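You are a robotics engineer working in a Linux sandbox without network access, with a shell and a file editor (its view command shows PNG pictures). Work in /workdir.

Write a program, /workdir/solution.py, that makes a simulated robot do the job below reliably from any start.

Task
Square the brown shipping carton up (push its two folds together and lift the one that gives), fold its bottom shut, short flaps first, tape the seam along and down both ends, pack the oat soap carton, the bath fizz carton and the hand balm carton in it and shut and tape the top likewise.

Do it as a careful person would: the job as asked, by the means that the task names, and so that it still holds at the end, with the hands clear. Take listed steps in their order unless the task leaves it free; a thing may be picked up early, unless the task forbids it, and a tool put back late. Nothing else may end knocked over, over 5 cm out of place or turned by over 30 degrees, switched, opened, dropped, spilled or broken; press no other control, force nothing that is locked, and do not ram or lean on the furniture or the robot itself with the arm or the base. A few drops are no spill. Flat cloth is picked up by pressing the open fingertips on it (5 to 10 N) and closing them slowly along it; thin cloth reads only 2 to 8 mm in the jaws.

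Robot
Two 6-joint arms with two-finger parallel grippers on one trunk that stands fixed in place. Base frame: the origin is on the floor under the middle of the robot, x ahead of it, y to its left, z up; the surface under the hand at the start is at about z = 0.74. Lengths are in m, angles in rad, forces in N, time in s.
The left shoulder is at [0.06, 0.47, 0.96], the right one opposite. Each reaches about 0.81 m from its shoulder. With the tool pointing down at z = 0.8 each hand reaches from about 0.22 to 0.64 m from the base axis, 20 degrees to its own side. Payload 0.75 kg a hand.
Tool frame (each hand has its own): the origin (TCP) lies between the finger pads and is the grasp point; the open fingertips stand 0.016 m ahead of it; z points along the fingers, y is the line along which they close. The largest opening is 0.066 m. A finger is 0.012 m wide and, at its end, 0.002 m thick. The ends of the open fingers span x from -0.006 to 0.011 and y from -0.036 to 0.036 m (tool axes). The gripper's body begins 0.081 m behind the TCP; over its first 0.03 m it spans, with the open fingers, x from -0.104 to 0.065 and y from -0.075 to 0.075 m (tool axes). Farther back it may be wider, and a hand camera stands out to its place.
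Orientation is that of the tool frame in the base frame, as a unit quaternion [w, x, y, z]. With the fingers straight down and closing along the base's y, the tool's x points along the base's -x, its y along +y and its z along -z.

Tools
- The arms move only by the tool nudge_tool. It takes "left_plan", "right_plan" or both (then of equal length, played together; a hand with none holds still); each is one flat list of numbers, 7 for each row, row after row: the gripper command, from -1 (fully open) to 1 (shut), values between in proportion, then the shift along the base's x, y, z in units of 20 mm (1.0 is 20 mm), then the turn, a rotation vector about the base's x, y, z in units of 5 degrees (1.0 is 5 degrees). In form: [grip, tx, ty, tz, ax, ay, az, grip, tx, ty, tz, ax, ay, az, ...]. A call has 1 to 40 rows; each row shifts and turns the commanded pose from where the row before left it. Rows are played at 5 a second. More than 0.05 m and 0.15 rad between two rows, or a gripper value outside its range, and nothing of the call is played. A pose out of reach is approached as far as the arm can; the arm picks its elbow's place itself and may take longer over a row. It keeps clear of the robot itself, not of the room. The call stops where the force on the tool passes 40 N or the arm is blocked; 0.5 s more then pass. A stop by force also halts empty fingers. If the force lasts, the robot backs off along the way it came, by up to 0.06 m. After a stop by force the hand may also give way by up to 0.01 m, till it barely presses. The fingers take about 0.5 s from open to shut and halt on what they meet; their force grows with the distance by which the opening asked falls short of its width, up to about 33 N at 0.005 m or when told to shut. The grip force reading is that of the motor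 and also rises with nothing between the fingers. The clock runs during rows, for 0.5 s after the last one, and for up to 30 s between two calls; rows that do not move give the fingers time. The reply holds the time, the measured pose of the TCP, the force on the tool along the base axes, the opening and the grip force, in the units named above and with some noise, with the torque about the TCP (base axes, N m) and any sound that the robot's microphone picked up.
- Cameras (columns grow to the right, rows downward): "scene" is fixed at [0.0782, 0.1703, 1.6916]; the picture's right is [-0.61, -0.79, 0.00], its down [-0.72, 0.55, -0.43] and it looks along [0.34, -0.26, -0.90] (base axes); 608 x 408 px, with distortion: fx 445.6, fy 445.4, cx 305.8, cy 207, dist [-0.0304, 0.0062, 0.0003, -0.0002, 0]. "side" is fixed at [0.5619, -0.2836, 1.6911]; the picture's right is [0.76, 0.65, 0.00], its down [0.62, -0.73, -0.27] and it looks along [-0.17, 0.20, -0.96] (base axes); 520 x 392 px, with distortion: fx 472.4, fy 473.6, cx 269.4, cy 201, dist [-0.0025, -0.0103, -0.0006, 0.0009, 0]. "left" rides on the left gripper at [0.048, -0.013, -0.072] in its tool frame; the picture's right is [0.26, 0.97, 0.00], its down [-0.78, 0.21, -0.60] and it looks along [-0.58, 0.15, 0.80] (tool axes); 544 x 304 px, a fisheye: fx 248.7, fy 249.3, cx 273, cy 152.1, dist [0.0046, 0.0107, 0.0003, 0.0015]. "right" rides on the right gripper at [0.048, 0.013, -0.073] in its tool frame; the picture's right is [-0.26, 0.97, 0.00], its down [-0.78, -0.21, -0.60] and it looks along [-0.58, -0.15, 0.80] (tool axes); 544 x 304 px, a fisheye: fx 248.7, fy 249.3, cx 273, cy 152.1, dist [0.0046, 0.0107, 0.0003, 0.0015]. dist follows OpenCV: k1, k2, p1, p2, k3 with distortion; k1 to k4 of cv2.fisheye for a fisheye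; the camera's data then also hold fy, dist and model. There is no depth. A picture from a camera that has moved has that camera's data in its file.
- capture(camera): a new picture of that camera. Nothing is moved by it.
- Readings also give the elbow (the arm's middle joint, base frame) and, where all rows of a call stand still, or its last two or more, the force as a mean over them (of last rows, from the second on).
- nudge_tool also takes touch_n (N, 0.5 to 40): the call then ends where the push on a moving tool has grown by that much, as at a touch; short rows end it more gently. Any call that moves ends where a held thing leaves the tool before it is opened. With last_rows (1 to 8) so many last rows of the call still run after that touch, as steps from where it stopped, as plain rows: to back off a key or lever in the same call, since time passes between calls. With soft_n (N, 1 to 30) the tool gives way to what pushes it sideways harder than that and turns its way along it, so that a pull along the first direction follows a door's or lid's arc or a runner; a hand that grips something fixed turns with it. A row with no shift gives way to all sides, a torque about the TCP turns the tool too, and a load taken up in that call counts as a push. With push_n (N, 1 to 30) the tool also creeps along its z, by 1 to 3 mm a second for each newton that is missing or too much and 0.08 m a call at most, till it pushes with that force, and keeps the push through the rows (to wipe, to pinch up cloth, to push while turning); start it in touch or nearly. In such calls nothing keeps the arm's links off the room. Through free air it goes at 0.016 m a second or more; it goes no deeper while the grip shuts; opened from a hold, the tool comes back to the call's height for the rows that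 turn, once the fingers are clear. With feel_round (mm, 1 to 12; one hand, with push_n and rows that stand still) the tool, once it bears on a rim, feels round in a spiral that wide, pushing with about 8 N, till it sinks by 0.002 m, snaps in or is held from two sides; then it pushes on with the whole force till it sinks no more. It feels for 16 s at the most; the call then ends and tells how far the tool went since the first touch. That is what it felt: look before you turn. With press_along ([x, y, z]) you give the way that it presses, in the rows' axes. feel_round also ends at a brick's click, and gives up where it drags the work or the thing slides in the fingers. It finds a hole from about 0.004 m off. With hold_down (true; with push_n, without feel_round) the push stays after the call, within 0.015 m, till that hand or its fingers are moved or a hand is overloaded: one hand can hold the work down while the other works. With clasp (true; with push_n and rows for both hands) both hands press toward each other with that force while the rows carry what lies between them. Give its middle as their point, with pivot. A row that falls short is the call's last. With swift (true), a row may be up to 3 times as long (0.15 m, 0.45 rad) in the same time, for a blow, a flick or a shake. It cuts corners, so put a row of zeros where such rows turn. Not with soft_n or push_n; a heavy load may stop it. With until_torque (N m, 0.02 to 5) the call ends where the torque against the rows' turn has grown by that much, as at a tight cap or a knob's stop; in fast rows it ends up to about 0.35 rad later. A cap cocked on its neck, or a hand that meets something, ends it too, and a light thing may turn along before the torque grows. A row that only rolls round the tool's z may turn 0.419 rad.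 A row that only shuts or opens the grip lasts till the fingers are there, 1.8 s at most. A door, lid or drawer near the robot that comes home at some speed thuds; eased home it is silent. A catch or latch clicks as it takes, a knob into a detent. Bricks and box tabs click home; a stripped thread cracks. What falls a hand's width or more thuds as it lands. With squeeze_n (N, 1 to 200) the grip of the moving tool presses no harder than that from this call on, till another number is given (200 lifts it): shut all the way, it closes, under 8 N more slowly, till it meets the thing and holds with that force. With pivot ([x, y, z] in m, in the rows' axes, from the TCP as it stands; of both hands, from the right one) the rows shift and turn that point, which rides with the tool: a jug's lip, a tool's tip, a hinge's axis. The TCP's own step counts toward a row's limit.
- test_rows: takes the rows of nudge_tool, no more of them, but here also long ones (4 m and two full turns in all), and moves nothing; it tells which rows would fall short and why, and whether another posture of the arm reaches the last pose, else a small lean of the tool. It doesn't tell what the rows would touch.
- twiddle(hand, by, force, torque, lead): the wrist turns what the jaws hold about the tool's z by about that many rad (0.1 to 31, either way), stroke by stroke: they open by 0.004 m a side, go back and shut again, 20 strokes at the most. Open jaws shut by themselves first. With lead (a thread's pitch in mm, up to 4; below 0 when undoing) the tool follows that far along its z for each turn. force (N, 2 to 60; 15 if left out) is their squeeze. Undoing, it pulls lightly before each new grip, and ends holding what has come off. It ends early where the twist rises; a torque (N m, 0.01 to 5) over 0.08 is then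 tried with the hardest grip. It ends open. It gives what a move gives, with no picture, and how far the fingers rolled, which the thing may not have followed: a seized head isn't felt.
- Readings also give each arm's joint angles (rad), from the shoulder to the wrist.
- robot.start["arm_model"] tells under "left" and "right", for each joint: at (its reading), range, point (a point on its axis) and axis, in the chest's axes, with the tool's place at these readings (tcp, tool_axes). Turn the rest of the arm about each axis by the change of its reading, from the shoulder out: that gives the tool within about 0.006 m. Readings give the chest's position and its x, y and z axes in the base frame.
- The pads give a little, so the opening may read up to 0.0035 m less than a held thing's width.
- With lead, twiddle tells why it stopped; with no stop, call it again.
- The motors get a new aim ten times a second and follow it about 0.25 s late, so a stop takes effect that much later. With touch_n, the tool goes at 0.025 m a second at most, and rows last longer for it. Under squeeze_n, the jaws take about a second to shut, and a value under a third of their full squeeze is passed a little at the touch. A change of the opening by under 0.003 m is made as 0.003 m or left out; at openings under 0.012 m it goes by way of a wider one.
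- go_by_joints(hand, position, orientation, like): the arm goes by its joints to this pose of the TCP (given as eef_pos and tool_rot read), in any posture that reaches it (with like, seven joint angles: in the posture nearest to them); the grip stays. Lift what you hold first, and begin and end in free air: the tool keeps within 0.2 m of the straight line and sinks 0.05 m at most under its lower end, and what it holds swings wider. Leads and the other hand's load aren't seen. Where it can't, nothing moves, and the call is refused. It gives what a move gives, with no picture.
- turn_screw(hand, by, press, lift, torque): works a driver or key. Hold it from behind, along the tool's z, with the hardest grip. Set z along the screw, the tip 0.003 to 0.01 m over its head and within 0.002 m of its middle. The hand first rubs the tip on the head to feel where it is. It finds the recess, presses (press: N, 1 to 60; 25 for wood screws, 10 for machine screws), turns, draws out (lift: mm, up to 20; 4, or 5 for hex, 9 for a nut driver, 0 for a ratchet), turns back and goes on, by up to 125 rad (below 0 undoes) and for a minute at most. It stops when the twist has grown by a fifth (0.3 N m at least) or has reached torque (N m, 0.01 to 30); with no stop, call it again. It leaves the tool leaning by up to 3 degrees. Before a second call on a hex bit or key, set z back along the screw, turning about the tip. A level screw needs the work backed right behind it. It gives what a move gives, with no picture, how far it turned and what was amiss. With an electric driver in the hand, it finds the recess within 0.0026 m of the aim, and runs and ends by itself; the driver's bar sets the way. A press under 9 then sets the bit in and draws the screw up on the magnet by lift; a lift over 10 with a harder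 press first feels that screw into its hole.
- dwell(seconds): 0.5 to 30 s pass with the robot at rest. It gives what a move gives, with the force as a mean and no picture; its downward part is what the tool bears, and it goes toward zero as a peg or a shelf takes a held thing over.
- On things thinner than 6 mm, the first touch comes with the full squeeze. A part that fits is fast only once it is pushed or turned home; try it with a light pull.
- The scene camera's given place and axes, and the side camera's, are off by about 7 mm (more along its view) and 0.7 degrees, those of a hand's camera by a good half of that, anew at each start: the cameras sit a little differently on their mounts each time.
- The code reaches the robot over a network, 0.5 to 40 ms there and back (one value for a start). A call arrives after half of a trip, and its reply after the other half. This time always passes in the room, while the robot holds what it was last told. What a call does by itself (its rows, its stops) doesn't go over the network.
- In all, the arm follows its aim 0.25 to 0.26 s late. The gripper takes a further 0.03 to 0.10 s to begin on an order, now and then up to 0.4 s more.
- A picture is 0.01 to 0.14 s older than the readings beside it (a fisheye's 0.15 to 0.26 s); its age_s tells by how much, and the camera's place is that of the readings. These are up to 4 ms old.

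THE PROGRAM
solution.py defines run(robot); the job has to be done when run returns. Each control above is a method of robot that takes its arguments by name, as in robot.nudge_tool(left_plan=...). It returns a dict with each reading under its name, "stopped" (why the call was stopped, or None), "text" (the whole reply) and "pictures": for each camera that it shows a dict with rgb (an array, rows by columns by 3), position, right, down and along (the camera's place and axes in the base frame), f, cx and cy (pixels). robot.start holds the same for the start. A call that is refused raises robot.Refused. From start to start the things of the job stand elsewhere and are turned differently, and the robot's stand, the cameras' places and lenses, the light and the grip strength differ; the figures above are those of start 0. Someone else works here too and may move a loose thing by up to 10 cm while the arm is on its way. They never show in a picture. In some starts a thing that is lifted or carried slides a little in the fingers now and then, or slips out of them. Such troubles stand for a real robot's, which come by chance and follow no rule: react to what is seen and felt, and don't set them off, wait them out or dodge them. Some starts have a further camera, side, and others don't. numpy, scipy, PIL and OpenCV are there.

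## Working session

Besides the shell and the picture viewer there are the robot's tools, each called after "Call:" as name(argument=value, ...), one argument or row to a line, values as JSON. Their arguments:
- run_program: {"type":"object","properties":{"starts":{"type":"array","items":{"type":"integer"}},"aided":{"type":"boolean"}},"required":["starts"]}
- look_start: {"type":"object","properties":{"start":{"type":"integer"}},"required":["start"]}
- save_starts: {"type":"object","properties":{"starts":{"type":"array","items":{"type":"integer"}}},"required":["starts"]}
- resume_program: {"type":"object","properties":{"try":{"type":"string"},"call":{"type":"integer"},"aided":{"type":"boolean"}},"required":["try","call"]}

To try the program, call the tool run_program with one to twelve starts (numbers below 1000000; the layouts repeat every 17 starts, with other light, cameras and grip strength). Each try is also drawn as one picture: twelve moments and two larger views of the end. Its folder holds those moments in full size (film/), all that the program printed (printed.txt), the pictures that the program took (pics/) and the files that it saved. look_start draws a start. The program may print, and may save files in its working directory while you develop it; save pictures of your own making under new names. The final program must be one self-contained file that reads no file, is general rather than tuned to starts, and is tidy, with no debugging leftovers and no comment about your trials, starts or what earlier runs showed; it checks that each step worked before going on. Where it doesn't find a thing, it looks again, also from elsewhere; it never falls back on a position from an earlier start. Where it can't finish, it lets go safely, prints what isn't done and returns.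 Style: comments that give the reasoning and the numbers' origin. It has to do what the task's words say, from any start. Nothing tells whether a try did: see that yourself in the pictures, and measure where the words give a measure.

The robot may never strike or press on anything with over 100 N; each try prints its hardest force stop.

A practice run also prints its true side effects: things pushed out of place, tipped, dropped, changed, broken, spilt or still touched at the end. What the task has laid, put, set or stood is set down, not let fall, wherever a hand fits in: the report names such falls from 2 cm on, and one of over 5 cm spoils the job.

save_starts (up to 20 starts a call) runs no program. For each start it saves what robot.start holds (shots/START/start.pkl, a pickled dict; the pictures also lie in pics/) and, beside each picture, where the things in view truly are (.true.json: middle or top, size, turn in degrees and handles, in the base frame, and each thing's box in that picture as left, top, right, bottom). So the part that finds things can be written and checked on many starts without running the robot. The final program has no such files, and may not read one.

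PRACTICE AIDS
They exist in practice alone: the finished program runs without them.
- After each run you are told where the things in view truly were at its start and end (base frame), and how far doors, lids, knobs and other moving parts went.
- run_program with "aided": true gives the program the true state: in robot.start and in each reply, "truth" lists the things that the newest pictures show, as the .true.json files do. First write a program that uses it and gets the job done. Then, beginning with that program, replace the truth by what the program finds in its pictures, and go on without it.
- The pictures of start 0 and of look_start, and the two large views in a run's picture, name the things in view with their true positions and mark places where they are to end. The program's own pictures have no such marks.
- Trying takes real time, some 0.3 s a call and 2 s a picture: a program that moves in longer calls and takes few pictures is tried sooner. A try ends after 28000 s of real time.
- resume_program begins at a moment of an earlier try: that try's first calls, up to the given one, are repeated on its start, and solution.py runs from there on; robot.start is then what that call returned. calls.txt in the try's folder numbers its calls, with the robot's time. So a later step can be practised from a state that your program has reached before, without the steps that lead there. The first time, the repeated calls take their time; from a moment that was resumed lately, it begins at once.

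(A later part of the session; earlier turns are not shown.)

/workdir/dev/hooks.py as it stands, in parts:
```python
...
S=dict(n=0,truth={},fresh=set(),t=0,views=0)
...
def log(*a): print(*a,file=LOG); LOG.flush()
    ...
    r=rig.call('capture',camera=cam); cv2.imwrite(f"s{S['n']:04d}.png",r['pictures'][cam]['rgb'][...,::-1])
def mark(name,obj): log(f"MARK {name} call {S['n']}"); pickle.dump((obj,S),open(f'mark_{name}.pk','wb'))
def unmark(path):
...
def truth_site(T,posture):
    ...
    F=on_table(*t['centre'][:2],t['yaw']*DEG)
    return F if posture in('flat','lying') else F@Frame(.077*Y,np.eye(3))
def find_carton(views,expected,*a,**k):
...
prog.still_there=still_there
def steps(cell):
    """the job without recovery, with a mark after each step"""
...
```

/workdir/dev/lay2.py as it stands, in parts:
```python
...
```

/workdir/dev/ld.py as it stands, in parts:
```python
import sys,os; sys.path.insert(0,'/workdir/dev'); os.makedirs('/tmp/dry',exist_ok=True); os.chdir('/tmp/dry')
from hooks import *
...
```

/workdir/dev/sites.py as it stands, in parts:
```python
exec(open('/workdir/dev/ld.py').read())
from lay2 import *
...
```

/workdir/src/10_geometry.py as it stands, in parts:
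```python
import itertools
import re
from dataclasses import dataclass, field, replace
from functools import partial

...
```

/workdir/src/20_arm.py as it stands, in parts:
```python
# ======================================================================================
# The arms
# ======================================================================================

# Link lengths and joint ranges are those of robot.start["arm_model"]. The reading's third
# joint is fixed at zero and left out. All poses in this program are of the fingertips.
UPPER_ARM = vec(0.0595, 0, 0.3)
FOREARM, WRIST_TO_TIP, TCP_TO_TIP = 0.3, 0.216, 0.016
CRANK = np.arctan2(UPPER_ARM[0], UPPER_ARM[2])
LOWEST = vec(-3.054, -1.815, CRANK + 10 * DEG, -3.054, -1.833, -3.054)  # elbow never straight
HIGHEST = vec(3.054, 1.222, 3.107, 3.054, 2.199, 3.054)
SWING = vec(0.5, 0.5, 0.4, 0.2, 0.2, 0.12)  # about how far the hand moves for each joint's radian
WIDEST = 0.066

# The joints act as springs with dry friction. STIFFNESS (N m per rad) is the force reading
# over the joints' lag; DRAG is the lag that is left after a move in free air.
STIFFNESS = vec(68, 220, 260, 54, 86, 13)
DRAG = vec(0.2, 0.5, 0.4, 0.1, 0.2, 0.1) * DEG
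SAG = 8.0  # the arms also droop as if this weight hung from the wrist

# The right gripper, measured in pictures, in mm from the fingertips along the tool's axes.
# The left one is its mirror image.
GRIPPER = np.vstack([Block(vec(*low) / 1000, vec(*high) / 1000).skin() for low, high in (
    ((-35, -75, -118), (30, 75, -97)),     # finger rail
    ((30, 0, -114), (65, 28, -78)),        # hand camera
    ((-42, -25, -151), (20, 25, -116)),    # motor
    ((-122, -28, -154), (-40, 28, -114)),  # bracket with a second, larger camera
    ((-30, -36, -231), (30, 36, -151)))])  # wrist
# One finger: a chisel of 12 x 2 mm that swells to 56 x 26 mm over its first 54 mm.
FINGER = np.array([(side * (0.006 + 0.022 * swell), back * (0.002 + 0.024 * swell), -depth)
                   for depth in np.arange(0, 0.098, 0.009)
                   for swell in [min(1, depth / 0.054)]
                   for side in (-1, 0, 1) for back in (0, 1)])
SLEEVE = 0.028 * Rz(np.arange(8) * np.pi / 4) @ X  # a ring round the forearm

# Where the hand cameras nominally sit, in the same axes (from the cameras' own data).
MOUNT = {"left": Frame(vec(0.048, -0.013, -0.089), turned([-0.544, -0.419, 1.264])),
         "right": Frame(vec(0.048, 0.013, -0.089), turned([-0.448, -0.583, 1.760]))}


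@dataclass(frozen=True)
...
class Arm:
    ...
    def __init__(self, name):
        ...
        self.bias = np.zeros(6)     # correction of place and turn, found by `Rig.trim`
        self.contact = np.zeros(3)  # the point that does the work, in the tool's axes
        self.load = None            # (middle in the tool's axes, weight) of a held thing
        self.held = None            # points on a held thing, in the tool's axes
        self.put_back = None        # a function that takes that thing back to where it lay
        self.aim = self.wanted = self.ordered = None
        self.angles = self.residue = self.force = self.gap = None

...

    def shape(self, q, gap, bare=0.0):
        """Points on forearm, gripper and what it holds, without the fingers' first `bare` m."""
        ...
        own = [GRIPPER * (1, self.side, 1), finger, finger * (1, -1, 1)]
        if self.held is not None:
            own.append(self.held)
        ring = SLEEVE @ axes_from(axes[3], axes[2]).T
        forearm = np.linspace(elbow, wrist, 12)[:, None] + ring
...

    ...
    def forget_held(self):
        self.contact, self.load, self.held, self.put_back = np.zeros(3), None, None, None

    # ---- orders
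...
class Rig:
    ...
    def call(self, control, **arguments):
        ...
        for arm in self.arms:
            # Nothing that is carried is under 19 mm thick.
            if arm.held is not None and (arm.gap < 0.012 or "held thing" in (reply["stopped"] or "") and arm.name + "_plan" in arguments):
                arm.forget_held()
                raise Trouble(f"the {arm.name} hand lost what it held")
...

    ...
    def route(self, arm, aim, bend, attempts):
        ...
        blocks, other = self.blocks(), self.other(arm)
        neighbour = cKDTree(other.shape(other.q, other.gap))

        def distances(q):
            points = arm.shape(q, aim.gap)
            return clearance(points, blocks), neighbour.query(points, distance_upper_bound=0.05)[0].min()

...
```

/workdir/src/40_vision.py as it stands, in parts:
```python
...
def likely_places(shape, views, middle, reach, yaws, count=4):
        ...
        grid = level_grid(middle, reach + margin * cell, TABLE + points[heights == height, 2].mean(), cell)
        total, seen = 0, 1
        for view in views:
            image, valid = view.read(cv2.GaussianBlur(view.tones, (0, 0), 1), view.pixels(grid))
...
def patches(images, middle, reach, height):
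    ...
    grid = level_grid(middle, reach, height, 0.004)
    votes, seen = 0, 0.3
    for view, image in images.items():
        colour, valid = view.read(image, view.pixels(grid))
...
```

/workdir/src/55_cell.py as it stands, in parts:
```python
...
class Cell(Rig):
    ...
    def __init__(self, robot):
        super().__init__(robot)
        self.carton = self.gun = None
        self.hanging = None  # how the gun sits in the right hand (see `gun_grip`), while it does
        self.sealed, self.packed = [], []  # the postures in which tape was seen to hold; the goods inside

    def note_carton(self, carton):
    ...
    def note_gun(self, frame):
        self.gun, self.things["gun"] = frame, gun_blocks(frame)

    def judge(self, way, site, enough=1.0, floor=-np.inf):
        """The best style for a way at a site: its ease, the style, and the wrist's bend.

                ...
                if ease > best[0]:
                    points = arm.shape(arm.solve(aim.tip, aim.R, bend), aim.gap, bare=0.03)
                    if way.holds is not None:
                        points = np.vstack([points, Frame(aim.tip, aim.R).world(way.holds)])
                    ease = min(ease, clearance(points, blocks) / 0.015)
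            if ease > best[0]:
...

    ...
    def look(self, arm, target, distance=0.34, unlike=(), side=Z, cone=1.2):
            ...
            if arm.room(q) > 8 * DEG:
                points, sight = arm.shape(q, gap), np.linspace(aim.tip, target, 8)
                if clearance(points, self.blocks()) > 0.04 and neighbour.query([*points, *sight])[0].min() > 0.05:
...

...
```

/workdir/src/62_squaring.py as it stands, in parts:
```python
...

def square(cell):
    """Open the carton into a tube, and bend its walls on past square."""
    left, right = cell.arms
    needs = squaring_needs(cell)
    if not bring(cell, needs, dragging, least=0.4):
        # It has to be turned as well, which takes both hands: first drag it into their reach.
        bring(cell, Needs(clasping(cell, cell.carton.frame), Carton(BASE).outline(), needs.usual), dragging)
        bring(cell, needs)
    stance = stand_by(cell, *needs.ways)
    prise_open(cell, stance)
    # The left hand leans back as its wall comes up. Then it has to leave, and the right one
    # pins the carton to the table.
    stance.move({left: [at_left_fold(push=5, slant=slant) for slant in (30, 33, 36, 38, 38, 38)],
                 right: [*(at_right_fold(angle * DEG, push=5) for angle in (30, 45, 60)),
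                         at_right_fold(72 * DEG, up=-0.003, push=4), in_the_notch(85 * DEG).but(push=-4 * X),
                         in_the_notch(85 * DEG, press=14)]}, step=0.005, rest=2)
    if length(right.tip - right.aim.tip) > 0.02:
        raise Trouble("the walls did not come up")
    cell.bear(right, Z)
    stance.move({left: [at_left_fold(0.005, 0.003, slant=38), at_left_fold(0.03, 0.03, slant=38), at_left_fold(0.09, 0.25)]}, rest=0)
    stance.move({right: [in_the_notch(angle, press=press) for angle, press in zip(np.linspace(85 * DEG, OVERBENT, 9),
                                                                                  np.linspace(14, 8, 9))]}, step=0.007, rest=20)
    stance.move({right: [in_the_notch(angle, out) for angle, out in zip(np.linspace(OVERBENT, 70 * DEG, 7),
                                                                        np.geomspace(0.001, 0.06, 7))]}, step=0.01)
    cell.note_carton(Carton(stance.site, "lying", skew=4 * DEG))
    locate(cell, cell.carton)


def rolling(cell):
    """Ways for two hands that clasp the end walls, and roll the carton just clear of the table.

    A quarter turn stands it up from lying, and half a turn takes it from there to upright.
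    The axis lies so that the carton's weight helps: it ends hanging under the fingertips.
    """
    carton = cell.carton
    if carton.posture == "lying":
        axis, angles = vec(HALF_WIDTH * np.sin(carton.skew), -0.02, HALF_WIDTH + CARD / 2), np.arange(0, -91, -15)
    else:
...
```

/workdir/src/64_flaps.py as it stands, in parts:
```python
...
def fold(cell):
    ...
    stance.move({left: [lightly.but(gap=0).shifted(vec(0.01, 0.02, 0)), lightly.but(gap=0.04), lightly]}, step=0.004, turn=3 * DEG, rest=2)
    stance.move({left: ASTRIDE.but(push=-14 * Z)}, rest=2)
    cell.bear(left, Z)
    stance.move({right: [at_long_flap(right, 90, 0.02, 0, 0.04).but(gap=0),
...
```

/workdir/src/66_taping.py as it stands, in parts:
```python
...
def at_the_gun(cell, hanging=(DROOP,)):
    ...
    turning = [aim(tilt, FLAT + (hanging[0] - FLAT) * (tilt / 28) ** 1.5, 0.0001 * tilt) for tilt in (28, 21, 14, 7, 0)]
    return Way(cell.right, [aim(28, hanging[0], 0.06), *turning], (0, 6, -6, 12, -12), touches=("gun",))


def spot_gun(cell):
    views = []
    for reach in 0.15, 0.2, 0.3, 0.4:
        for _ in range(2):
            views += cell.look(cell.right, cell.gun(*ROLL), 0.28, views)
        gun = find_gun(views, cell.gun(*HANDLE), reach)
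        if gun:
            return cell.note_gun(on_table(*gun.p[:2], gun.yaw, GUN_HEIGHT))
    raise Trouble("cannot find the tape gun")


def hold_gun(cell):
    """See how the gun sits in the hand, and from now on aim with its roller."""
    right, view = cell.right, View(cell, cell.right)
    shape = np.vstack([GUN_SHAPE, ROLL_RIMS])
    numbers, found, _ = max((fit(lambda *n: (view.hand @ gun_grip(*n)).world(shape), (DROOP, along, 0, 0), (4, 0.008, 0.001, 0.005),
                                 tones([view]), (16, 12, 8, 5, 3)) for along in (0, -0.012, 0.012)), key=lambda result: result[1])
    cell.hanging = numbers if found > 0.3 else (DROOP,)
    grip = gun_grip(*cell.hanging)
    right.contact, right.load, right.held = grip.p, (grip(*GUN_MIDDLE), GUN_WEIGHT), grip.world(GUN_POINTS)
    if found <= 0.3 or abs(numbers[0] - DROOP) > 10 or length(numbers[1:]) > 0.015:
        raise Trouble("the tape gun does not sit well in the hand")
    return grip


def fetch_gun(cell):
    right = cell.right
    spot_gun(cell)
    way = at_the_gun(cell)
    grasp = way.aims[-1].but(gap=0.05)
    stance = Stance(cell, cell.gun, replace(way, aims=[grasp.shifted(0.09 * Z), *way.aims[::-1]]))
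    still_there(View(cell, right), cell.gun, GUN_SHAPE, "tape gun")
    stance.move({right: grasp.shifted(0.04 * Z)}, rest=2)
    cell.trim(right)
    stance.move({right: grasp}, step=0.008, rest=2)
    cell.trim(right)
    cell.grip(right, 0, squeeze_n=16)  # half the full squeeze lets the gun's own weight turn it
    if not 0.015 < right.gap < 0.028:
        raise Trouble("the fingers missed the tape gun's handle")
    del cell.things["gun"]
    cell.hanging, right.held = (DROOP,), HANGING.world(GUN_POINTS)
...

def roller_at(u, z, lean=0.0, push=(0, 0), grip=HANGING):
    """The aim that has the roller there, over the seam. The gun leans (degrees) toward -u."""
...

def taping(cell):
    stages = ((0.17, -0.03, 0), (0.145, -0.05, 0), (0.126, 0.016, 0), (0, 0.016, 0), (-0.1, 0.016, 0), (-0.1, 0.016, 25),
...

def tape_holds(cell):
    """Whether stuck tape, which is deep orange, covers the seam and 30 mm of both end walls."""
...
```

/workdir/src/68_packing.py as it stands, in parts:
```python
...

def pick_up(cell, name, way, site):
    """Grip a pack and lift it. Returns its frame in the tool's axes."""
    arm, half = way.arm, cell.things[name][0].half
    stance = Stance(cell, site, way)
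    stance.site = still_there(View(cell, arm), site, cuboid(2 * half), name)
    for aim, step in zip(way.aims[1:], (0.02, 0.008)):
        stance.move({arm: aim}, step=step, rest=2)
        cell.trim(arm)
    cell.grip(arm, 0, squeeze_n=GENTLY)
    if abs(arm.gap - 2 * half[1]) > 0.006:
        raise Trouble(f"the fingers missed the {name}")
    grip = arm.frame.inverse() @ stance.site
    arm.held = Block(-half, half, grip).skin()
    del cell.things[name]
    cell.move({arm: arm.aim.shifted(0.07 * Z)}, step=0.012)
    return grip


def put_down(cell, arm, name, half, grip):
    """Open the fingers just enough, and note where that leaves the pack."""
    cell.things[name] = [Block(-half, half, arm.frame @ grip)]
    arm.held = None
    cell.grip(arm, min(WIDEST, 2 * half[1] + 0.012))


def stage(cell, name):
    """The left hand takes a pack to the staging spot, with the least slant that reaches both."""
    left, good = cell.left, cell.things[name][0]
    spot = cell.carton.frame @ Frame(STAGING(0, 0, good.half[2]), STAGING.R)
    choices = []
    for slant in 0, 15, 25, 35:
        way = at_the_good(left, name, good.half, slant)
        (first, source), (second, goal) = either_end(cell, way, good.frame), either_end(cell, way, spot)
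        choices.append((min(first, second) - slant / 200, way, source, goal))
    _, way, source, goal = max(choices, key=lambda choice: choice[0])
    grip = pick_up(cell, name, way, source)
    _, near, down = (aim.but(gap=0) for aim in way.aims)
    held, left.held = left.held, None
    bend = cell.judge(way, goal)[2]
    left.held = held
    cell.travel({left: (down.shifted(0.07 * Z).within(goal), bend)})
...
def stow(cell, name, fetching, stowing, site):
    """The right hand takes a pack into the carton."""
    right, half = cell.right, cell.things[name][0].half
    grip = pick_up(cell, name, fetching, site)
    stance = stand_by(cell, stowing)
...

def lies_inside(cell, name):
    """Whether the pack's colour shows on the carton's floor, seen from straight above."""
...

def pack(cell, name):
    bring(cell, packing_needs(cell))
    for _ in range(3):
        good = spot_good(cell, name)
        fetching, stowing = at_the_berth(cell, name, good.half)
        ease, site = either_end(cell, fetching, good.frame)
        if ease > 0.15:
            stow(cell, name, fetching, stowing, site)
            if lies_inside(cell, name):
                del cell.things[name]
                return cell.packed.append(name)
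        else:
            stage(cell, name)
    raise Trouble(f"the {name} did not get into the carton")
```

```bash
cd /workdir && cat > dev/ed.py <<'EOF'
def sub(path,old,new,n=1):
    path='/workdir/src/'+path if not path.startswith('/') else path
    s=open(path).read(); assert s.count(old)>=1,(path,old); assert n!=1 or s.count(old)==1,(path,old,s.count(old)); open(path,'w').write(s.replace(old,new))
def between(path,a,b,new):
    """replace from the start of a up to the start of b"""
    path='/workdir/src/'+path if not path.startswith('/') else path
    s=open(path).read(); assert s.count(a)==1,(a,s.count(a)); i=s.index(a); j=s.index(b,i) if b else len(s); open(path,'w').write(s[:i]+new+s[j:])
EOF
python - <<'EOF'
import sys; sys.path.insert(0,'/workdir/dev')
from ed import *
sub('20_arm.py','''            # Nothing that is carried is under 19 mm thick.
            if arm.held is not None and (arm.gap < 0.012 or "held thing" in (reply["stopped"] or "") and arm.name + "_plan" in arguments):
''','''            # Nothing that is carried is under 19 mm thick.
            if arm.held is not None and (arm.gap < 0.012 or f"({arm.name} hand): the held thing" in (reply["stopped"] or "")):
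''')
sub('55_cell.py','''        self.carton = self.gun = None
        self.hanging = None  # how the gun sits in the right hand (see `gun_grip`), while it does
''','''        self.carton = self.gun = None
        self.home = None     # where the gun belongs, from when it is picked up until it is back
        self.hanging = None  # how the gun sits in the right hand (see `gun_grip`)
''')
sub('55_cell.py','''    def judge(self, way, site, enough=1.0, floor=-np.inf):''','''    def judge(self, way, site, enough=1.0, floor=-np.inf):''')
sub('55_cell.py','''                    points = arm.shape(arm.solve(aim.tip, aim.R, bend), aim.gap, bare=0.03)
                    if way.holds is not None:
                        points = np.vstack([points, Frame(aim.tip, aim.R).world(way.holds)])
''','''                    points = arm.shape(arm.solve(aim.tip, aim.R, bend), aim.gap, way.holds, bare=0.03)
''')
sub('55_cell.py','neighbour = cKDTree(other.shape(other.q, other.gap))','neighbour = cKDTree(other.shape(other.q, other.gap, other.held))')
sub('55_cell.py','points, sight = arm.shape(q, gap), np','points, sight = arm.shape(q, gap, arm.held), np')
sub('20_arm.py','neighbour = cKDTree(other.shape(other.q, other.gap))','neighbour = cKDTree(other.shape(other.q, other.gap, other.held))')
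sub('20_arm.py','points = arm.shape(q, aim.gap)','points = arm.shape(q, aim.gap, arm.held)')
sub('20_arm.py','def shape(self, q, gap, bare=0.0):','def shape(self, q, gap, held, bare=0.0):')
sub('20_arm.py','''        if self.held is not None:
            own.append(self.held)
''','''        if held is not None:
            own.append(held)
''')
# ---- gun
between('66_taping.py','def spot_gun(cell):','def roller_at(','''def spot_gun(cell):
    views = []
    for reach in 0.15, 0.2, 0.3, 0.4:
        for _ in range(2):
            views += cell.look(cell.right, cell.gun(*ROLL), 0.28, views)
        gun = find_gun(views, cell.gun(*HANDLE), reach)
        if gun:
            return cell.note_gun(on_table(*gun.p[:2], gun.yaw, GUN_HEIGHT))
    raise Trouble("cannot find the tape gun")


def hold_gun(cell):
    """See how the gun sits in the hand, and from now on aim with its roller."""
    right, view = cell.right, View(cell, cell.right)
    shape = np.vstack([GUN_SHAPE, ROLL_RIMS])
    numbers, found, _ = max((fit(lambda *n: (view.hand @ gun_grip(*n)).world(shape), (DROOP, along, 0, 0), (4, 0.008, 0.001, 0.005),
                                 tones([view]), (16, 12, 8, 5, 3)) for along in (0, -0.012, 0.012)), key=lambda result: result[1])
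    cell.hanging = numbers if found > 0.3 else (DROOP,)
    grip = gun_grip(*cell.hanging)
    right.contact, right.load, right.held = grip.p, (grip(*GUN_MIDDLE), GUN_WEIGHT), grip.world(GUN_POINTS)
    if found <= 0.3 or abs(numbers[0] - DROOP) > 10 or length(numbers[1:]) > 0.015:
        raise Trouble("the tape gun does not sit well in the hand")
    return grip


def fetch_gun(cell):
    right = cell.right
    spot_gun(cell)
    way = at_the_gun(cell)
    grasp = way.aims[-1].but(gap=0.05)
    stance = Stance(cell, cell.gun, replace(way, aims=[grasp.shifted(0.09 * Z), *way.aims[::-1]]))
    still_there(View(cell, right), cell.gun, GUN_SHAPE, "tape gun")
    stance.move({right: grasp.shifted(0.04 * Z)}, rest=2)
    cell.trim(right)
    stance.move({right: grasp}, step=0.008, rest=2)
    cell.trim(right)
    cell.grip(right, 0, squeeze_n=16)  # half the full squeeze lets the gun's own weight turn it
    if not 0.015 < right.gap < 0.028:
        raise Trouble("the fingers missed the tape gun's handle")
    del cell.things["gun"]
    cell.home, cell.hanging = cell.home or cell.gun, (DROOP,)
    right.held, right.put_back = HANGING.world(GUN_POINTS), partial(return_gun, cell)
    stance.move({right: way.aims[::-1]}, step=0.008, rest=5)
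    cell.grip(right, 0, squeeze_n=200)
    hold_gun(cell)


def return_gun(cell):
    """Lay the gun down where it belongs, and see that it lies there."""
    right, way = cell.right, at_the_gun(cell, cell.hanging)
    _, style, bend = cell.judge(way, cell.home)
    aims = [aim.within(cell.home, *style) for aim in way.aims]
    cell.travel({right: (aims[0], bend)})
    cell.trim(right, tries=1)
    cell.move({right: aims[1:3]}, step=0.008, rest=0)
    right.contact, right.load = np.zeros(3), None
    cell.move({right: aims[3:]}, step=0.006, rest=2)
    cell.trim(right, only=Z)
    right.forget_held()
    cell.note_gun(cell.home)
    cell.grip(right, 0.05)
    cell.move({right: right.aim.shifted(0.09 * Z)}, step=0.012)
    spot_gun(cell)
    # Half of the 5 cm and 30 degrees that count as out of place, since the gun is used twice.
    if length(cell.gun(*GUN_MIDDLE) - cell.home(*GUN_MIDDLE)) < 0.024 and abs(wrapped(cell.gun.yaw - cell.home.yaw)) < 14 * DEG:
        cell.home = None


def tidy_gun(cell):
    fetch_gun(cell)
    return_gun(cell)


''')
between('66_taping.py','def taping(cell):','def tape_holds(','''# On the far wall the gun leans so far that the roll clears the carton's edge. The blade meets
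# the tape at a lean of about 48 degrees.
LEANING = 54


def taping(cell):
    stages = ((0.17, -0.03, 0), (0.145, -0.05, 0), (0.126, 0.016, 0), (0, 0.016, 0), (-0.1, 0.016, 0), (-0.1, 0.016, 25),
              (-0.1, 0.016, LEANING), (-0.13, -0.055, LEANING), (-0.15, -0.06, 40), (-0.15, 0.03, 40))
    return Way(cell.right, [roller_at(*stage) for stage in stages], holds=HANGING.world(GUN_POINTS))


def run_tape(cell):
    """Roll the tape up one end wall, along the seam and down the other end wall, and cut it.

    It sticks only where the roller has pressed it with some 5 N. The left hand holds the carton
    against that, and steps aside once the first 60 mm of tape keep the flaps down.
    """
    left, right = cell.arms
    stance = Stance(cell, cell.carton.mouth, taping(cell))
    stance.styles[left] = 0, 0
    grip, wall, top = hold_gun(cell), END + ROLLER, CARD / 2 + ROLLER

    def lead(arm, aims, exact=None, bearing=False, step=0.005):
        # Until it is cut, the tape ties the gun to the carton. So the stroke goes on after a
        # hitch, and the pictures tell afterwards whether it has to be done again.
        try:
            stance.move({arm: aims}, step=step, turn=(2.5 if arm is right else 5) * DEG, rest=2)
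            if exact is not None:
                cell.trim(arm, within=0.003, only=stance.site.R @ exact)
            if bearing:
                cell.bear(arm, Z)
        except Trouble as trouble:
            if right.held is None:
                raise
            print(f"While taping: {trouble}")

    def roll_to(*stages, **options):
        lead(right, [roller_at(*stage, grip=grip) for stage in stages], **options)

    stance.move({right: roller_at(wall + 0.02, -0.052, grip=grip)}, step=0.005, rest=2)
    cell.trim(right)
    roll_to((wall, -0.052), (wall, -0.048, 0, (-7, 0)))  # the tape tears if the roller ever runs backward
    roll_to((wall, -0.04, 0, (-7, 2)), (wall, -0.003, 0, (-6, 2)), exact=Z)
    # A roller that presses on a corner jumps off it to either side, so corners are taken lightly.
    roll_to((wall, top + 0.002, 0, (-2, 2)), exact=Z)
    roll_to((END - 0.006, top + 0.002, 0, (-1, 0)), exact=X)
    roll_to((END - 0.008, top, 0, (-1, -8)), bearing=True)
    roll_to((0.05, top, 0, (-2, -8)), bearing=True)
    lead(left, [ASTRIDE, ASTRIDE.shifted(0.04 * Z)], step=0.01)
    left.bias = np.zeros(6)
    lead(left, ASIDE, step=0.015)
    roll_to((-0.02, top, 0, (-2, -8)), bearing=True)
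    roll_to((-0.095, top, 0, (-2, -8)))
    roll_to(*((-0.095, top, lean, (0, -7)) for lean in np.linspace(10, LEANING, 5)), bearing=True)
    lead(left, [PINNING.shifted(0.01 * Z), PINNING, PINNING.but(push=-14 * Z)], bearing=True, step=0.008)
    roll_to((0.002 - END, top, LEANING, (-1, -7)), exact=X)
    roll_to((-wall - 0.003, top - 0.003, LEANING, (-1, 0)), exact=X)
    roll_to((-wall - 0.002, -0.01, LEANING, (0, -1)), exact=Z)
    roll_to((-wall, -0.01, LEANING, (6, -1)), (-wall, -0.044, LEANING, (6, -2)), exact=Z)
    # Raising the handle brings the blade down on the taut tape. Any lower on the wall, the
    # roll would meet the carton's edge first; in case it still does, the second try is higher.
    cell.sounds = ""
    for z, lean in itertools.product((-0.046, -0.034), range(50, 28, -3)):
        roll_to((-wall, z, lean, (5, -2)))
        if "snap" in cell.sounds:
            break
    roll_to((-wall, z, lean), (-0.155, -0.055, lean), (-0.155, 0.06, 30), step=0.012)
    lead(left, [PINNING, PINNING.shifted(0.05 * Z)], step=0.01)
    if "snap" not in cell.sounds:
        raise Trouble("the tape was not heard to be cut")


''')
# ---- packing
between('68_packing.py','def pick_up(cell','def lies_inside(','''def pick_up(cell, name, way, site):
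    """Grip a pack and lift it. Returns its frame in the tool's axes."""
    arm, half = way.arm, cell.things[name][0].half
    stance = Stance(cell, site, way)
    stance.site = still_there(View(cell, arm), site, cuboid(2 * half), name)
    for aim, step in zip(way.aims[1:], (0.02, 0.008)):
        stance.move({arm: aim}, step=step, rest=2)
        cell.trim(arm)
    cell.grip(arm, 0, squeeze_n=GENTLY)
    if abs(arm.gap - 2 * half[1]) > 0.006:
        raise Trouble(f"the fingers missed the {name}")
    grip = arm.frame.inverse() @ stance.site
    arm.held, arm.put_back = Block(-half, half, grip).skin(), partial(set_down, cell, name, way, stance.site, grip)
    cell.carried[name] = cell.things.pop(name)[0]
    cell.move({arm: arm.aim.shifted(0.07 * Z)}, step=0.012)
    return grip


def let_go(cell, arm, name, grip):
    """Open the fingers just enough, and note where that leaves the pack."""
    half = cell.carried.pop(name).half
    cell.things[name] = [Block(-half, half, arm.frame @ grip)]
    arm.forget_held()
    cell.grip(arm, min(WIDEST, 2 * half[1] + 0.012))


def set_down(cell, name, way, site, grip):
    arm, (_, near, down) = way.arm, (aim.but(gap=0) for aim in way.aims)
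    cell.travel({arm: (down.shifted(0.07 * Z).within(site), cell.judge(way, site)[2])})
    for aim, step in (near, 0.012), (down.shifted(0.001 * Z), 0.006):
        cell.move({arm: aim.within(site)}, step=step, rest=2)
        cell.trim(arm)
    let_go(cell, arm, name, grip)
    cell.move({arm: arm.aim.shifted(0.08 * Z)}, rest=0)


def stage(cell, name):
    """The left hand takes a pack to the staging spot, with the least slant that reaches both."""
    good = cell.things[name][0]
    spot = cell.carton.frame @ Frame(STAGING(0, 0, good.half[2]), STAGING.R)
    choices = []
    for slant in 0, 15, 25, 35:
        way = at_the_good(cell.left, name, good.half, slant)
        (first, source), (second, goal) = either_end(cell, way, good.frame), either_end(cell, way, spot)
        choices.append((min(first, second) - slant / 200, way, source, goal))
    _, way, source, goal = max(choices, key=lambda choice: choice[0])
    set_down(cell, name, way, goal, pick_up(cell, name, way, source))


def stow(cell, name, fetching, stowing, site):
    """The right hand takes a pack into the carton."""
    right = cell.right
    grip = pick_up(cell, name, fetching, site)
    stance = stand_by(cell, stowing)
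    cell.trim(right)
    stance.move({right: stowing.aims[1:5]}, step=0.01, rest=2)
    cell.trim(right, only=stance.site.R @ X)
    stance.move({right: stowing.aims[5:]}, step=0.005, rest=2)
    let_go(cell, right, name, grip)
    stance.move({right: [stowing.aims[k].but(gap=right.aim.gap) for k in (3, 0)]}, step=0.012, rest=0)
    locate(cell, cell.carton)


''')
between('68_packing.py','def pack(cell',None,'''def pack(cell, name):
    """Take a pack one leg further on its way: to the staging spot, or from there into the carton."""
    if cell.carton.blocks()[0].distance(cell.things[name][0].frame.p) < 0.1 and lies_inside(cell, name):
        del cell.things[name]
        return cell.packed.append(name)
    bring(cell, packing_needs(cell))
    good = spot_good(cell, name)
    fetching, stowing = at_the_berth(cell, name, good.half)
    ease, site = either_end(cell, fetching, good.frame)
    if ease > 0.15:
        stow(cell, name, fetching, stowing, site)
    else:
        stage(cell, name)
''')
sub('55_cell.py','''        self.sealed, self.packed''','''        self.carried = {}    # the packs that were last known to be in a hand
        self.sealed, self.packed''')
# ---- fold: trim the astride hand
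sub('64_flaps.py','''    stance.move({left: ASTRIDE.but(push=-14 * Z)}, rest=2)
''','''    cell.trim(left, within=0.006, only=stance.site.R @ Y)
    left.bias = np.zeros(6)
    stance.move({left: ASTRIDE.but(push=-14 * Z)}, rest=2)
''')
EOF
python - <<'EOF'
import sys; sys.path.insert(0,'/workdir/dev')
from ed import *
between('62_squaring.py','def square(cell):','def rolling(','''def square(cell):
    """Open the carton into a tube, and bend its walls on past square. It may be part open already."""
    left, right = cell.arms
    needs, flat = squaring_needs(cell), cell.carton.posture == "flat"
    if flat and not bring(cell, needs, dragging, least=0.4):
        # It has to be turned as well, which takes both hands: first drag it into their reach.
        bring(cell, Needs(clasping(cell, cell.carton.frame), Carton(BASE).outline(), needs.usual), dragging)
    bring(cell, needs, least=0.15 if flat else 0.05)
    stance = stand_by(cell, *needs.ways)
    if flat:
        prise_open(cell, stance)
        opened = 20 * DEG
    else:
        opened = min(90 * DEG - cell.carton.skew, 80 * DEG)
        stance.move({left: at_left_fold(0.012, 0.02), right: in_the_notch(opened, 0.025)}, rest=2)
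        cell.trim(left, right)
        stance.move({left: [at_left_fold(0.007, 0.003), at_left_fold(0.004)],
                     right: [in_the_notch(opened, out) for out in (0.01, 0)]}, step=0.004)
    # The left hand leans back as its wall comes up. Then it has to leave, and the right one
    # pins the carton to the table.
    rising = [(at_left_fold(push=5, slant=slant), at_right_fold(angle * DEG, up=up, push=push)) for angle, slant, up, push
              in ((30, 30, 0, 5), (45, 33, 0, 5), (60, 36, 0, 5), (72, 38, -0.003, 4), (85, 38, -0.005, 4)) if angle * DEG > opened]
    rising.append((rising[-1][0], in_the_notch(85 * DEG, press=14)))
    stance.move(dict(zip(cell.arms, map(list, zip(*rising)))), step=0.005, rest=2)
    if length(right.tip - right.aim.tip) > 0.02:
        raise Trouble("the walls did not come up")
    cell.bear(right, Z)
    stance.move({left: [at_left_fold(0.005, 0.003, slant=38), at_left_fold(0.03, 0.03, slant=38), at_left_fold(0.09, 0.25)]}, rest=0)
    stance.move({right: [in_the_notch(angle, press=press) for angle, press in zip(np.linspace(85 * DEG, OVERBENT, 9),
                                                                                  np.linspace(14, 8, 9))]}, step=0.007, rest=20)
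    stance.move({right: [in_the_notch(angle, out) for angle, out in zip(np.linspace(OVERBENT, 70 * DEG, 7),
                                                                        np.geomspace(0.001, 0.06, 7))]}, step=0.01)
    cell.note_carton(Carton(stance.site, "lying", skew=4 * DEG))
    locate(cell, cell.carton)


''')
open('/workdir/src/80_job.py','w').write('''# ======================================================================================
# The job
# ======================================================================================

def close(cell):
    bring(cell, closing_needs(cell))
    if cell.carton.flaps[:2].min() < 83 * DEG:
        tuck(cell)
    seal(cell)


def steps_left(cell):
    """What is still to do, judged by what was last seen: pairs of a description and a step."""
    carton = cell.carton
    early = carton is None or carton.posture in ("flat", "lying")
    steps = (("finding the things", take_stock, carton is None),
             ("squaring the carton up", square, early and (not carton or carton.posture == "flat" or abs(carton.skew) > 9 * DEG)),
             ("standing it on its top", roll, early),
             ("closing its bottom", close, "bottom up" not in cell.sealed),
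             ("turning it over", roll, early or carton.posture == "bottom up"),
             *((f"packing the {name}", partial(pack, name=name), name not in cell.packed) for name in GOODS),
             ("closing its top", close, "upright" not in cell.sealed),
             ("putting the tape gun back", tidy_gun, cell.home is not None))
    return [(what, step) for what, step, due in steps if due]


def back_off(cell):
    """Take all force off, draw both hands back and up, and put back what they hold."""
    ways = {}
    for arm in cell.arms:
        arm.bias = np.zeros(6)
        pinching = arm.held is None and arm.gap > arm.aim.gap + 0.003
        here = Aim(arm.tip, arm.frame.R, min(WIDEST, arm.gap + 0.015) if pinching else arm.aim.gap)
        out = np.zeros(3)
        if cell.carton:
            # A hand at a wall's outside leaves it sideways first; any other goes straight up.
            point = cell.carton.frame.local(arm.frame(*arm.contact))
            out = cell.carton.frame.R @ (np.sign(point) * (np.abs(point) > (HALF_LENGTH - 0.004, HALF_WIDTH - 0.004, np.inf)))
        ways[arm] = [here, here.shifted(0.02 * out + 0.005 * Z),
                     here.shifted(0.02 * out + np.clip(TABLE + 0.24 - arm.frame(*arm.contact)[2], 0.005, 0.2) * Z)]
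    cell.move(ways, step=0.01)
    for name in [name for name in cell.carried if not any(arm.put_back for arm in cell.arms)]:
        cell.things[name] = [cell.carried.pop(name)]
    for arm in cell.arms:
        if arm.put_back:
            arm.put_back()


def possible_states(carton):
    """What the carton may look like after a step that went wrong."""
    frame, skew = carton.frame, carton.skew
    if carton.posture in ("flat", "lying"):
        return [carton, Carton(frame), Carton(frame, "bottom up", skew=skew),
                *(Carton(frame, "lying", skew=angle * DEG) for angle in (5, 20, 35, 50, 65))]
    flaps = (0, 0, 0, 0), (90, 90, 0, 0), (60, 60, 0, 0), (90, 90, 25, 25), (90, 90, 90, 90)
    return [carton, *(Carton(frame, carton.posture, DEG * vec(*angles), skew) for angles in flaps),
            Carton(frame, carton.posture, SHUT, skew, taped=True), Carton(frame, "upright", skew=-skew)]


def recover(cell):
    back_off(cell)
    if cell.carton:
        locate(cell, *possible_states(cell.carton))


def run(robot):
    cell, attempts, troubled = Cell(robot), Counter(), False
    while steps_left(cell) and max(attempts.values(), default=0) < 10:
        what = steps_left(cell)[0][0]
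        attempts[what] += 1
        try:
            if troubled:
                recover(cell)
            else:
                steps_left(cell)[0][1](cell)
            troubled = False
        except Trouble as trouble:
            print(f"Trouble while {what}: {trouble}")
            troubled = True
    for _ in range(3):
        try:
            back_off(cell)
            cell.park(*cell.arms)
            break
        except Trouble as trouble:
            print(f"Trouble while clearing the hands: {trouble}")
    undone = [what for what, _ in steps_left(cell)]
    print("Not done: " + "; ".join(undone) if undone else "The carton is packed and taped shut.")
''')
sub('10_geometry.py','import re\n','import re\nfrom collections import Counter\n')
EOF
./build.py && python -c "
import sys; sys.path.insert(0,'/workdir/dev'); import prog"; grep -n "\.shape(" dev/ld.py
```

```text
39:            P=arm.shape(arm.solve(a.tip,a.R,b),a.gap,bare=.03)
```

```bash
cd /workdir && python - <<'EOF'
import sys; sys.path.insert(0,'/workdir/dev')
from ed import *
sub('20_arm.py','''        self.held = None            # points on a held thing, in the tool's axes
        self.put_back = None        # a function that takes that thing back to where it lay
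''','''        self.held = None            # points on it, in the tool's axes
        self.cargo = None           # its name
        self.put_back = None        # a function that takes it back to where it lay
''')
sub('20_arm.py','''        self.contact, self.load, self.held, self.put_back = np.zeros(3), None, None, None
''','''        self.contact = np.zeros(3)
        self.load = self.held = self.cargo = self.put_back = None
''')
sub('20_arm.py','''                arm.forget_held()
                raise Trouble(f"the {arm.name} hand lost what it held")
''','''                name, points = arm.cargo, arm.frame.world(arm.held)
                self.things[name] = [Block(vec(*points.min(0)[:2], TABLE), vec(*points.max(0)[:2], TABLE + 0.06))]
                arm.forget_held()
                raise Trouble(f"the {name} slipped out of the {arm.name} hand")
''')
sub('55_cell.py','''        self.carried = {}    # the packs that were last known to be in a hand
''','')
sub('55_cell.py','self.things["gun"]','self.things["tape gun"]')
sub('66_taping.py','touches=("gun",)','touches=("tape gun",)')
sub('66_taping.py','''    del cell.things["gun"]
''','''    del cell.things["tape gun"]
''')
sub('66_taping.py','right.held, right.put_back = HANGING.world(GUN_POINTS), partial(return_gun, cell)','right.cargo, right.held, right.put_back = "tape gun", HANGING.world(GUN_POINTS), partial(return_gun, cell)')
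sub('66_taping.py','''    views = []
    for reach in 0.15, 0.2, 0.3, 0.4:
        for _ in range(2):
            views += cell.look(cell.right, cell.gun(*ROLL), 0.28, views)
        gun = find_gun(views, cell.gun(*HANDLE), reach)
''','''    near, views = cell.things["tape gun"][0].frame.p, []
    for reach in 0.21, 0.3, 0.4, 0.5:
        for _ in range(2):
            views += cell.look(cell.right, near, 0.2 + 0.4 * reach, views)
        gun = find_gun(views, near, reach)
''')
sub('68_packing.py','''    arm.held, arm.put_back = Block(-half, half, grip).skin(), partial(set_down, cell, name, way, stance.site, grip)
    cell.carried[name] = cell.things.pop(name)[0]
''','''    del cell.things[name]
    arm.cargo, arm.held, arm.put_back = name, Block(-half, half, grip).skin(), partial(set_down, cell, way, stance.site, half, grip)
''')
between('68_packing.py','def let_go(','def stage(','''def let_go(cell, arm, half, grip):
    """Open the fingers just enough, and note where that leaves the pack."""
    cell.things[arm.cargo] = [Block(-half, half, arm.frame @ grip)]
    arm.forget_held()
    cell.grip(arm, min(WIDEST, 2 * half[1] + 0.012))


def set_down(cell, way, site, half, grip):
    arm, (_, near, down) = way.arm, (aim.but(gap=0) for aim in way.aims)
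    cell.travel({arm: (down.shifted(0.07 * Z).within(site), cell.judge(way, site)[2])})
    for aim, step in (near, 0.012), (down.shifted(0.001 * Z), 0.006):
        cell.move({arm: aim.within(site)}, step=step, rest=2)
        cell.trim(arm)
    let_go(cell, arm, half, grip)
    cell.move({arm: arm.aim.shifted(0.08 * Z)}, rest=0)


''')
sub('68_packing.py','set_down(cell, name, way, goal, pick_up(cell, name, way, source))','set_down(cell, way, goal, good.half, pick_up(cell, name, way, source))')
sub('68_packing.py','''    right = cell.right
    grip = pick_up''','''    right, half = cell.right, cell.things[name][0].half
    grip = pick_up''')
sub('68_packing.py','let_go(cell, right, name, grip)','let_go(cell, right, half, grip)')
between('68_packing.py','def pack(cell',None,'''def pack(cell, name):
    """Take a pack one leg further: to the staging spot, into the carton, or off the list."""
    if cell.carton.blocks()[0].distance(cell.things[name][0].frame.p) < 0.05 and lies_inside(cell, name):
        del cell.things[name]
        return cell.packed.append(name)
    good = spot_good(cell, name)
    fetching, stowing = at_the_berth(cell, name, good.half)
    ease, site = either_end(cell, fetching, good.frame)
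    if min(ease, cell.judge(stowing, cell.carton.frame)[0]) < 0.15:
        bring(cell, packing_needs(cell))
    if ease < 0.15:
        stage(cell, name)
    else:
        stow(cell, name, fetching, stowing, site)
''')
sub('80_job.py','''    for name in [name for name in cell.carried if not any(arm.put_back for arm in cell.arms)]:
        cell.things[name] = [cell.carried.pop(name)]
''','')
between('80_job.py','def recover(cell):',None,'''def recover(cell):
    back_off(cell)
    if cell.carton:
        locate(cell, *possible_states(cell.carton))
    if cell.home:
        spot_gun(cell)


def attempt(what, step, cell):
    """Whether a step went through. A fit to pictures that show too little ends in a ValueError."""
    try:
        step(cell)
    except (Trouble, ValueError) as trouble:
        print(f"Trouble while {what}: {trouble}")
        return False
    return True


def run(robot):
    cell, rounds, in_order = Cell(robot), Counter(), True
    # After trouble, the next round goes to finding out how things stand.
    while steps_left(cell) and max(rounds.values(), default=0) < 14:
        what, step = steps_left(cell)[0]
        rounds[what] += 1
        in_order = attempt(what, step if in_order else recover, cell)
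    for _ in range(3):
        in_order = in_order or attempt("letting go", back_off, cell)
        in_order = in_order and attempt("clearing the hands", lambda cell: cell.park(*cell.arms), cell)
        if in_order:
            break
    undone = [what for what, _ in steps_left(cell)]
    print("Not done: " + "; ".join(undone) if undone else "The carton is packed and taped shut.")
''')
sub('40_vision.py','        total, seen = 0, 1\n','        total, seen = np.zeros(grid.shape[:2]), 1\n')
sub('40_vision.py','    votes, seen = 0, 0.3\n','    votes, seen = np.zeros(grid.shape[:2]), 0.3\n')
sub('/workdir/dev/ld.py','a.gap,bare=.03)','a.gap,way.holds,bare=.03)')
between('/workdir/dev/hooks.py','def steps(cell):',None,'''T0=time.time()
def _print(*a): log('PRINT',*a); print(f"[#{S['n']} t{S['t']:.0f}]",*a)
prog.print=_print
def attempt(what,step,cell):
    name=getattr(step,'__name__','pack'); log('STEP',what,name,f'wall {time.time()-T0:.0f}s')
    if S.get('stop') and S['stop'](what,name,cell): mark('stop',cell); raise SystemExit
    try: step(cell); ok=True
    except Trouble as e: _print(f'Trouble while {what}: {e}'); ok=False; S['troubles']=S.get('troubles',0)+1
    except Exception: log(traceback.format_exc()); print(traceback.format_exc()[-400:]); mark('bug',cell); raise SystemExit
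    peek(cell); mark(f"{S['n']}",cell)
    if S.get('troubles',0)>S.get('patience',4): raise SystemExit
    return ok
prog.attempt=attempt
def go(robot,cell=None,first=None,**k):
    """the job, from the start or from a mark; first = a step to do before"""
    S['troubles']=0; S.update(k)
    if cell: prog.Cell=lambda r:cell
    try:
        if first and not attempt('first',first,cell): attempt('first',recover,cell)
        prog.run(robot)
    except SystemExit: print('stopped at',S['n'])
    print(f"calls {S['n']} t {S['t']:.0f} wall {time.time()-T0:.0f}")
for _n in ('tuck','fold','fetch_gun','run_tape'):
    def _w(cell,_f=getattr(prog,_n),_n=_n): _f(cell); log('DID',_n); mark(f"{S['n']}",cell)
    setattr(prog,_n,_w)
''')
sub('/workdir/dev/hooks.py',"def mark(name,obj): log(f\"MARK {name} call {S['n']}\"); pickle.dump((obj,S),","def mark(name,obj): log(f\"MARK {name} call {S['n']}\"); pickle.dump((obj,{k:v for k,v in S.items() if k in('n','truth','fresh','t')}),")
sub('/workdir/dev/hooks.py',"    return F if posture in('flat','lying') else F@Frame(.077*Y,np.eye(3))","    return F if posture in('flat','lying') else F@Frame((.077 if posture=='bottom up' else -.077)*Y,np.eye(3))")
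sub('/workdir/dev/lay2.py',"cell.note_carton(","cell.things['tape gun']=cell.things.pop('gun'); cell.note_carton(")
EOF
./build.py && (time python dev/sites.py 0 1 2 3 4 5 6 7 8 > /tmp/s1.txt & python dev/sites.py 9 10 11 12 13 14 15 16 > /tmp/s2.txt; wait; cat /tmp/s1.txt /tmp/s2.txt)
```

```text
Traceback (most recent call last):
  File "/workdir/dev/sites.py", line 13, in <module>
    cell=setup(i); print(i,end=':'); t=time.time()
                   ~~~~~^^^^^^^^^^^
TypeError: _print() got an unexpected keyword argument 'end'
Traceback (most recent call last):
  File "/workdir/dev/sites.py", line 13, in <module>
    cell=setup(i); print(i,end=':'); t=time.time()
                   ~~~~~^^^^^^^^^^^
TypeError: _print() got an unexpected keyword argument 'end'

real	0m0.600s
user	0m0.549s
sys	0m0.043s
```

```bash
cd /workdir && python - <<'EOF'
import sys; sys.path.insert(0,'/workdir/dev')
from ed import *
sub('/workdir/dev/hooks.py','prog.print=_print\n','')
sub('/workdir/dev/hooks.py',"    S['troubles']=0; S.update(k)\n","    S['troubles']=0; S.update(k); prog.print=_print\n")
EOF
(time (python dev/sites.py 0 1 2 3 4 5 6 7 8 > /tmp/s1.txt & python dev/sites.py 9 10 11 12 13 14 15 16 > /tmp/s2.txt; wait); cat /tmp/s1.txt /tmp/s2.txt)
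```

```text
0: sq>(363 -92 -85) 1.00   roll(363 -92 -85) 1.00   close>(346 -107 -46) 1.00   turn>(345 -113 -86) 1.00   close>(380 -123 -37) 1.00   6s
1: sq(404 -140 -52) -0.32 C-platf:-0.3 C-leafl:0.6 [best 0.27] dr(404 -140 -52) 0.80   sq>(409 -140 -61) 1.00   roll(409 -140 -61) 1.00   close>(364 -147 -36) 1.00   turn>(365 -146 -81) 1.00   close>(356 -118 -48) 1.00   5s
2: sq(314 -236 -69) -2.14 C-platf:-2.1 r1.1-tape :0.5 l0.1-platf:0.6 [best -0.33] dr(314 -236 -69) 1.00   sq>(346 -223 -82) 0.54   roll(346 -223 -82) 0.84   close>(348 -166 -34) 1.00   turn>(358 -257 -92) 1.00   close>(383 -165 -30) 0.81   15s
3: sq>(401 -147 -111) 0.88   roll(401 -147 -111) 0.82   close>(348 -112 -46) 1.00   turn>(351 -112 -85) 1.00   close>(380 -123 -37) 1.00   5s
4: sq>(459 -195 -84) 0.92   roll(459 -195 -84) 1.00   close>(348 -112 -46) 1.00   turn>(352 -186 -84) 1.00   close>(380 -142 -38) 1.00   8s
5: sq>(398 -224 -85) 1.00   roll(398 -224 -85) 1.00   close>(350 -162 -35) 1.00   turn>(360 -177 -82) 1.00   close>(352 -123 -48) 0.96   8s
6: sq(359 -246 -78) 0.75   roll(359 -246 -78) 1.00   close>(345 -163 -36) 1.00   turn(345 -163 -36) -2.37 l0.15-platf:-2.4 r1.10-leafl:-2.2 C-platf:0.7 [best -0.02] close>(382 -152 -36) 1.00   9s
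7: sq>(382 -196 -102) 1.00   roll(382 -196 -102) 1.00   close>(340 -119 -46) 1.00   turn>(347 -194 -85) 1.00   close>(380 -142 -38) 1.00   6s
8: sq(402 -78 -75) 0.92   roll(402 -78 -75) 1.00   close>(358 -138 -35) 1.00   turn>(357 -137 -84) 1.00   close>(377 -138 -38) 1.00   5s
9: sq>(405 -157 -95) 1.00   roll>(405 -157 -104) 1.00   close>(364 -147 -36) 1.00   turn>(390 -150 -103) 1.00   close>(364 -116 -47) 1.00   8s
10: sq>(443 -152 -95) 1.00   roll(443 -152 -95) 1.00   close>(349 -110 -46) 1.00   turn>(350 -109 -85) 1.00   close>(380 -123 -37) 1.00   5s
11: sq(441 -160 -120) -1.29 l0.2q2:-1.3 C-leafl:0.2 C-board:0.5 [best -0.43] dr>(384 -169 -120) 0.43 l0.2-bath :0.4  sq>(362 -211 -99) 0.57   roll>(361 -214 -94) 1.00   close>(346 -163 -35) 1.00   turn>(348 -236 -88) 1.00   close>(386 -154 -34) 1.00   13s
12: sq>(365 -232 -101) 0.65   roll(365 -232 -101) 1.00   close>(340 -119 -46) 1.00   turn>(342 -121 -86) 1.00   close>(380 -123 -37) 1.00   6s
13: sq>(421 -153 -105) 1.00   roll>(419 -165 -105) 1.00   close>(364 -147 -36) 1.00   turn>(366 -185 -82) 1.00   close>(354 -119 -48) 1.00   7s
14: sq>(401 -159 -113) 0.54   roll(401 -159 -113) 0.58   close>(364 -147 -36) 1.00   turn>(442 -196 -92) 1.00   close>(354 -128 -47) 0.94   7s
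15: sq(341 -115 -116) -2.25 C-platf:-2.2 r1.1-platf:-1.4 C-leafl:0.4 [best -1.63] dr>(346 -146 -116) 0.62   sq>(345 -147 -94) 1.00   roll(345 -147 -94) 1.00   close>(348 -149 -35) 1.00   turn>(349 -152 -85) 1.00   close>(355 -118 -48) 1.00   11s
16: sq>(353 -202 -96) 1.00   roll(353 -202 -96) 1.00   close>(344 -163 -36) 1.00   turn>(338 -219 -87) 1.00   close>(351 -119 -49) 1.00   7s
real	1m8.112s
user	2m13.730s
sys	0m0.060s
```

```bash
cd /workdir && cat > /tmp/a.py <<'EOF'
exec(open('/workdir/dev/ld.py').read())
from lay2 import *
cell=setup(6)
here=on_table(.345,-.163,-36*DEG)
cell.note_carton(Carton(here,'bottom up',SHUT,taped=True))
n=rolling(cell)
res=[]
for x in np.arange(.32,.45,.02):
  for y in np.arange(-.32,-.1,.02):
    for yaw in range(-110,-59,8):
      s=on_table(x,y,yaw*DEG); e=cell.ease(n,s,.2)
      if e>.2: res.append((e,s))
res.sort(key=lambda r:-r[0]); print(len(res))
outline=here.local(cell.carton.outline())
for e,s in res[:40:2]:
    passed=[here.local(between(here,s,p).world(outline)) for p in(.5,.75)]
    N=Needs(clasping(cell,s),np.vstack(passed))
    print(fs(s),round(e,2),round(cell.ease(N,here),2),why(cell,N,here))
plan_view(cell,[(cell.carton.outline(),(0,0,255))])
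EOF
python /tmp/a.py
```

```text
19
(340 -260 -94) 0.83 0.67 l0.1-platf:0.7
(360 -280 -94) 0.69 0.67 l0.1-platf:0.7
(340 -260 -86) 0.67 0.73 l0.7q2:0.7
(380 -260 -86) 0.6 0.67 l0.1-platf:0.7
(340 -280 -86) 0.46 0.69 l0.1-platf:0.7
(380 -280 -86) 0.4 0.67 l0.1-platf:0.7
(340 -320 -94) 0.38 -1.0 l0.7q3:-1.0
(380 -240 -78) 0.27 0.87 l0.1-platf:0.9
(360 -300 -86) 0.23 0.52 l0.7q2:0.5
(380 -280 -94) 0.2 0.61 l0.7q2:0.6
```

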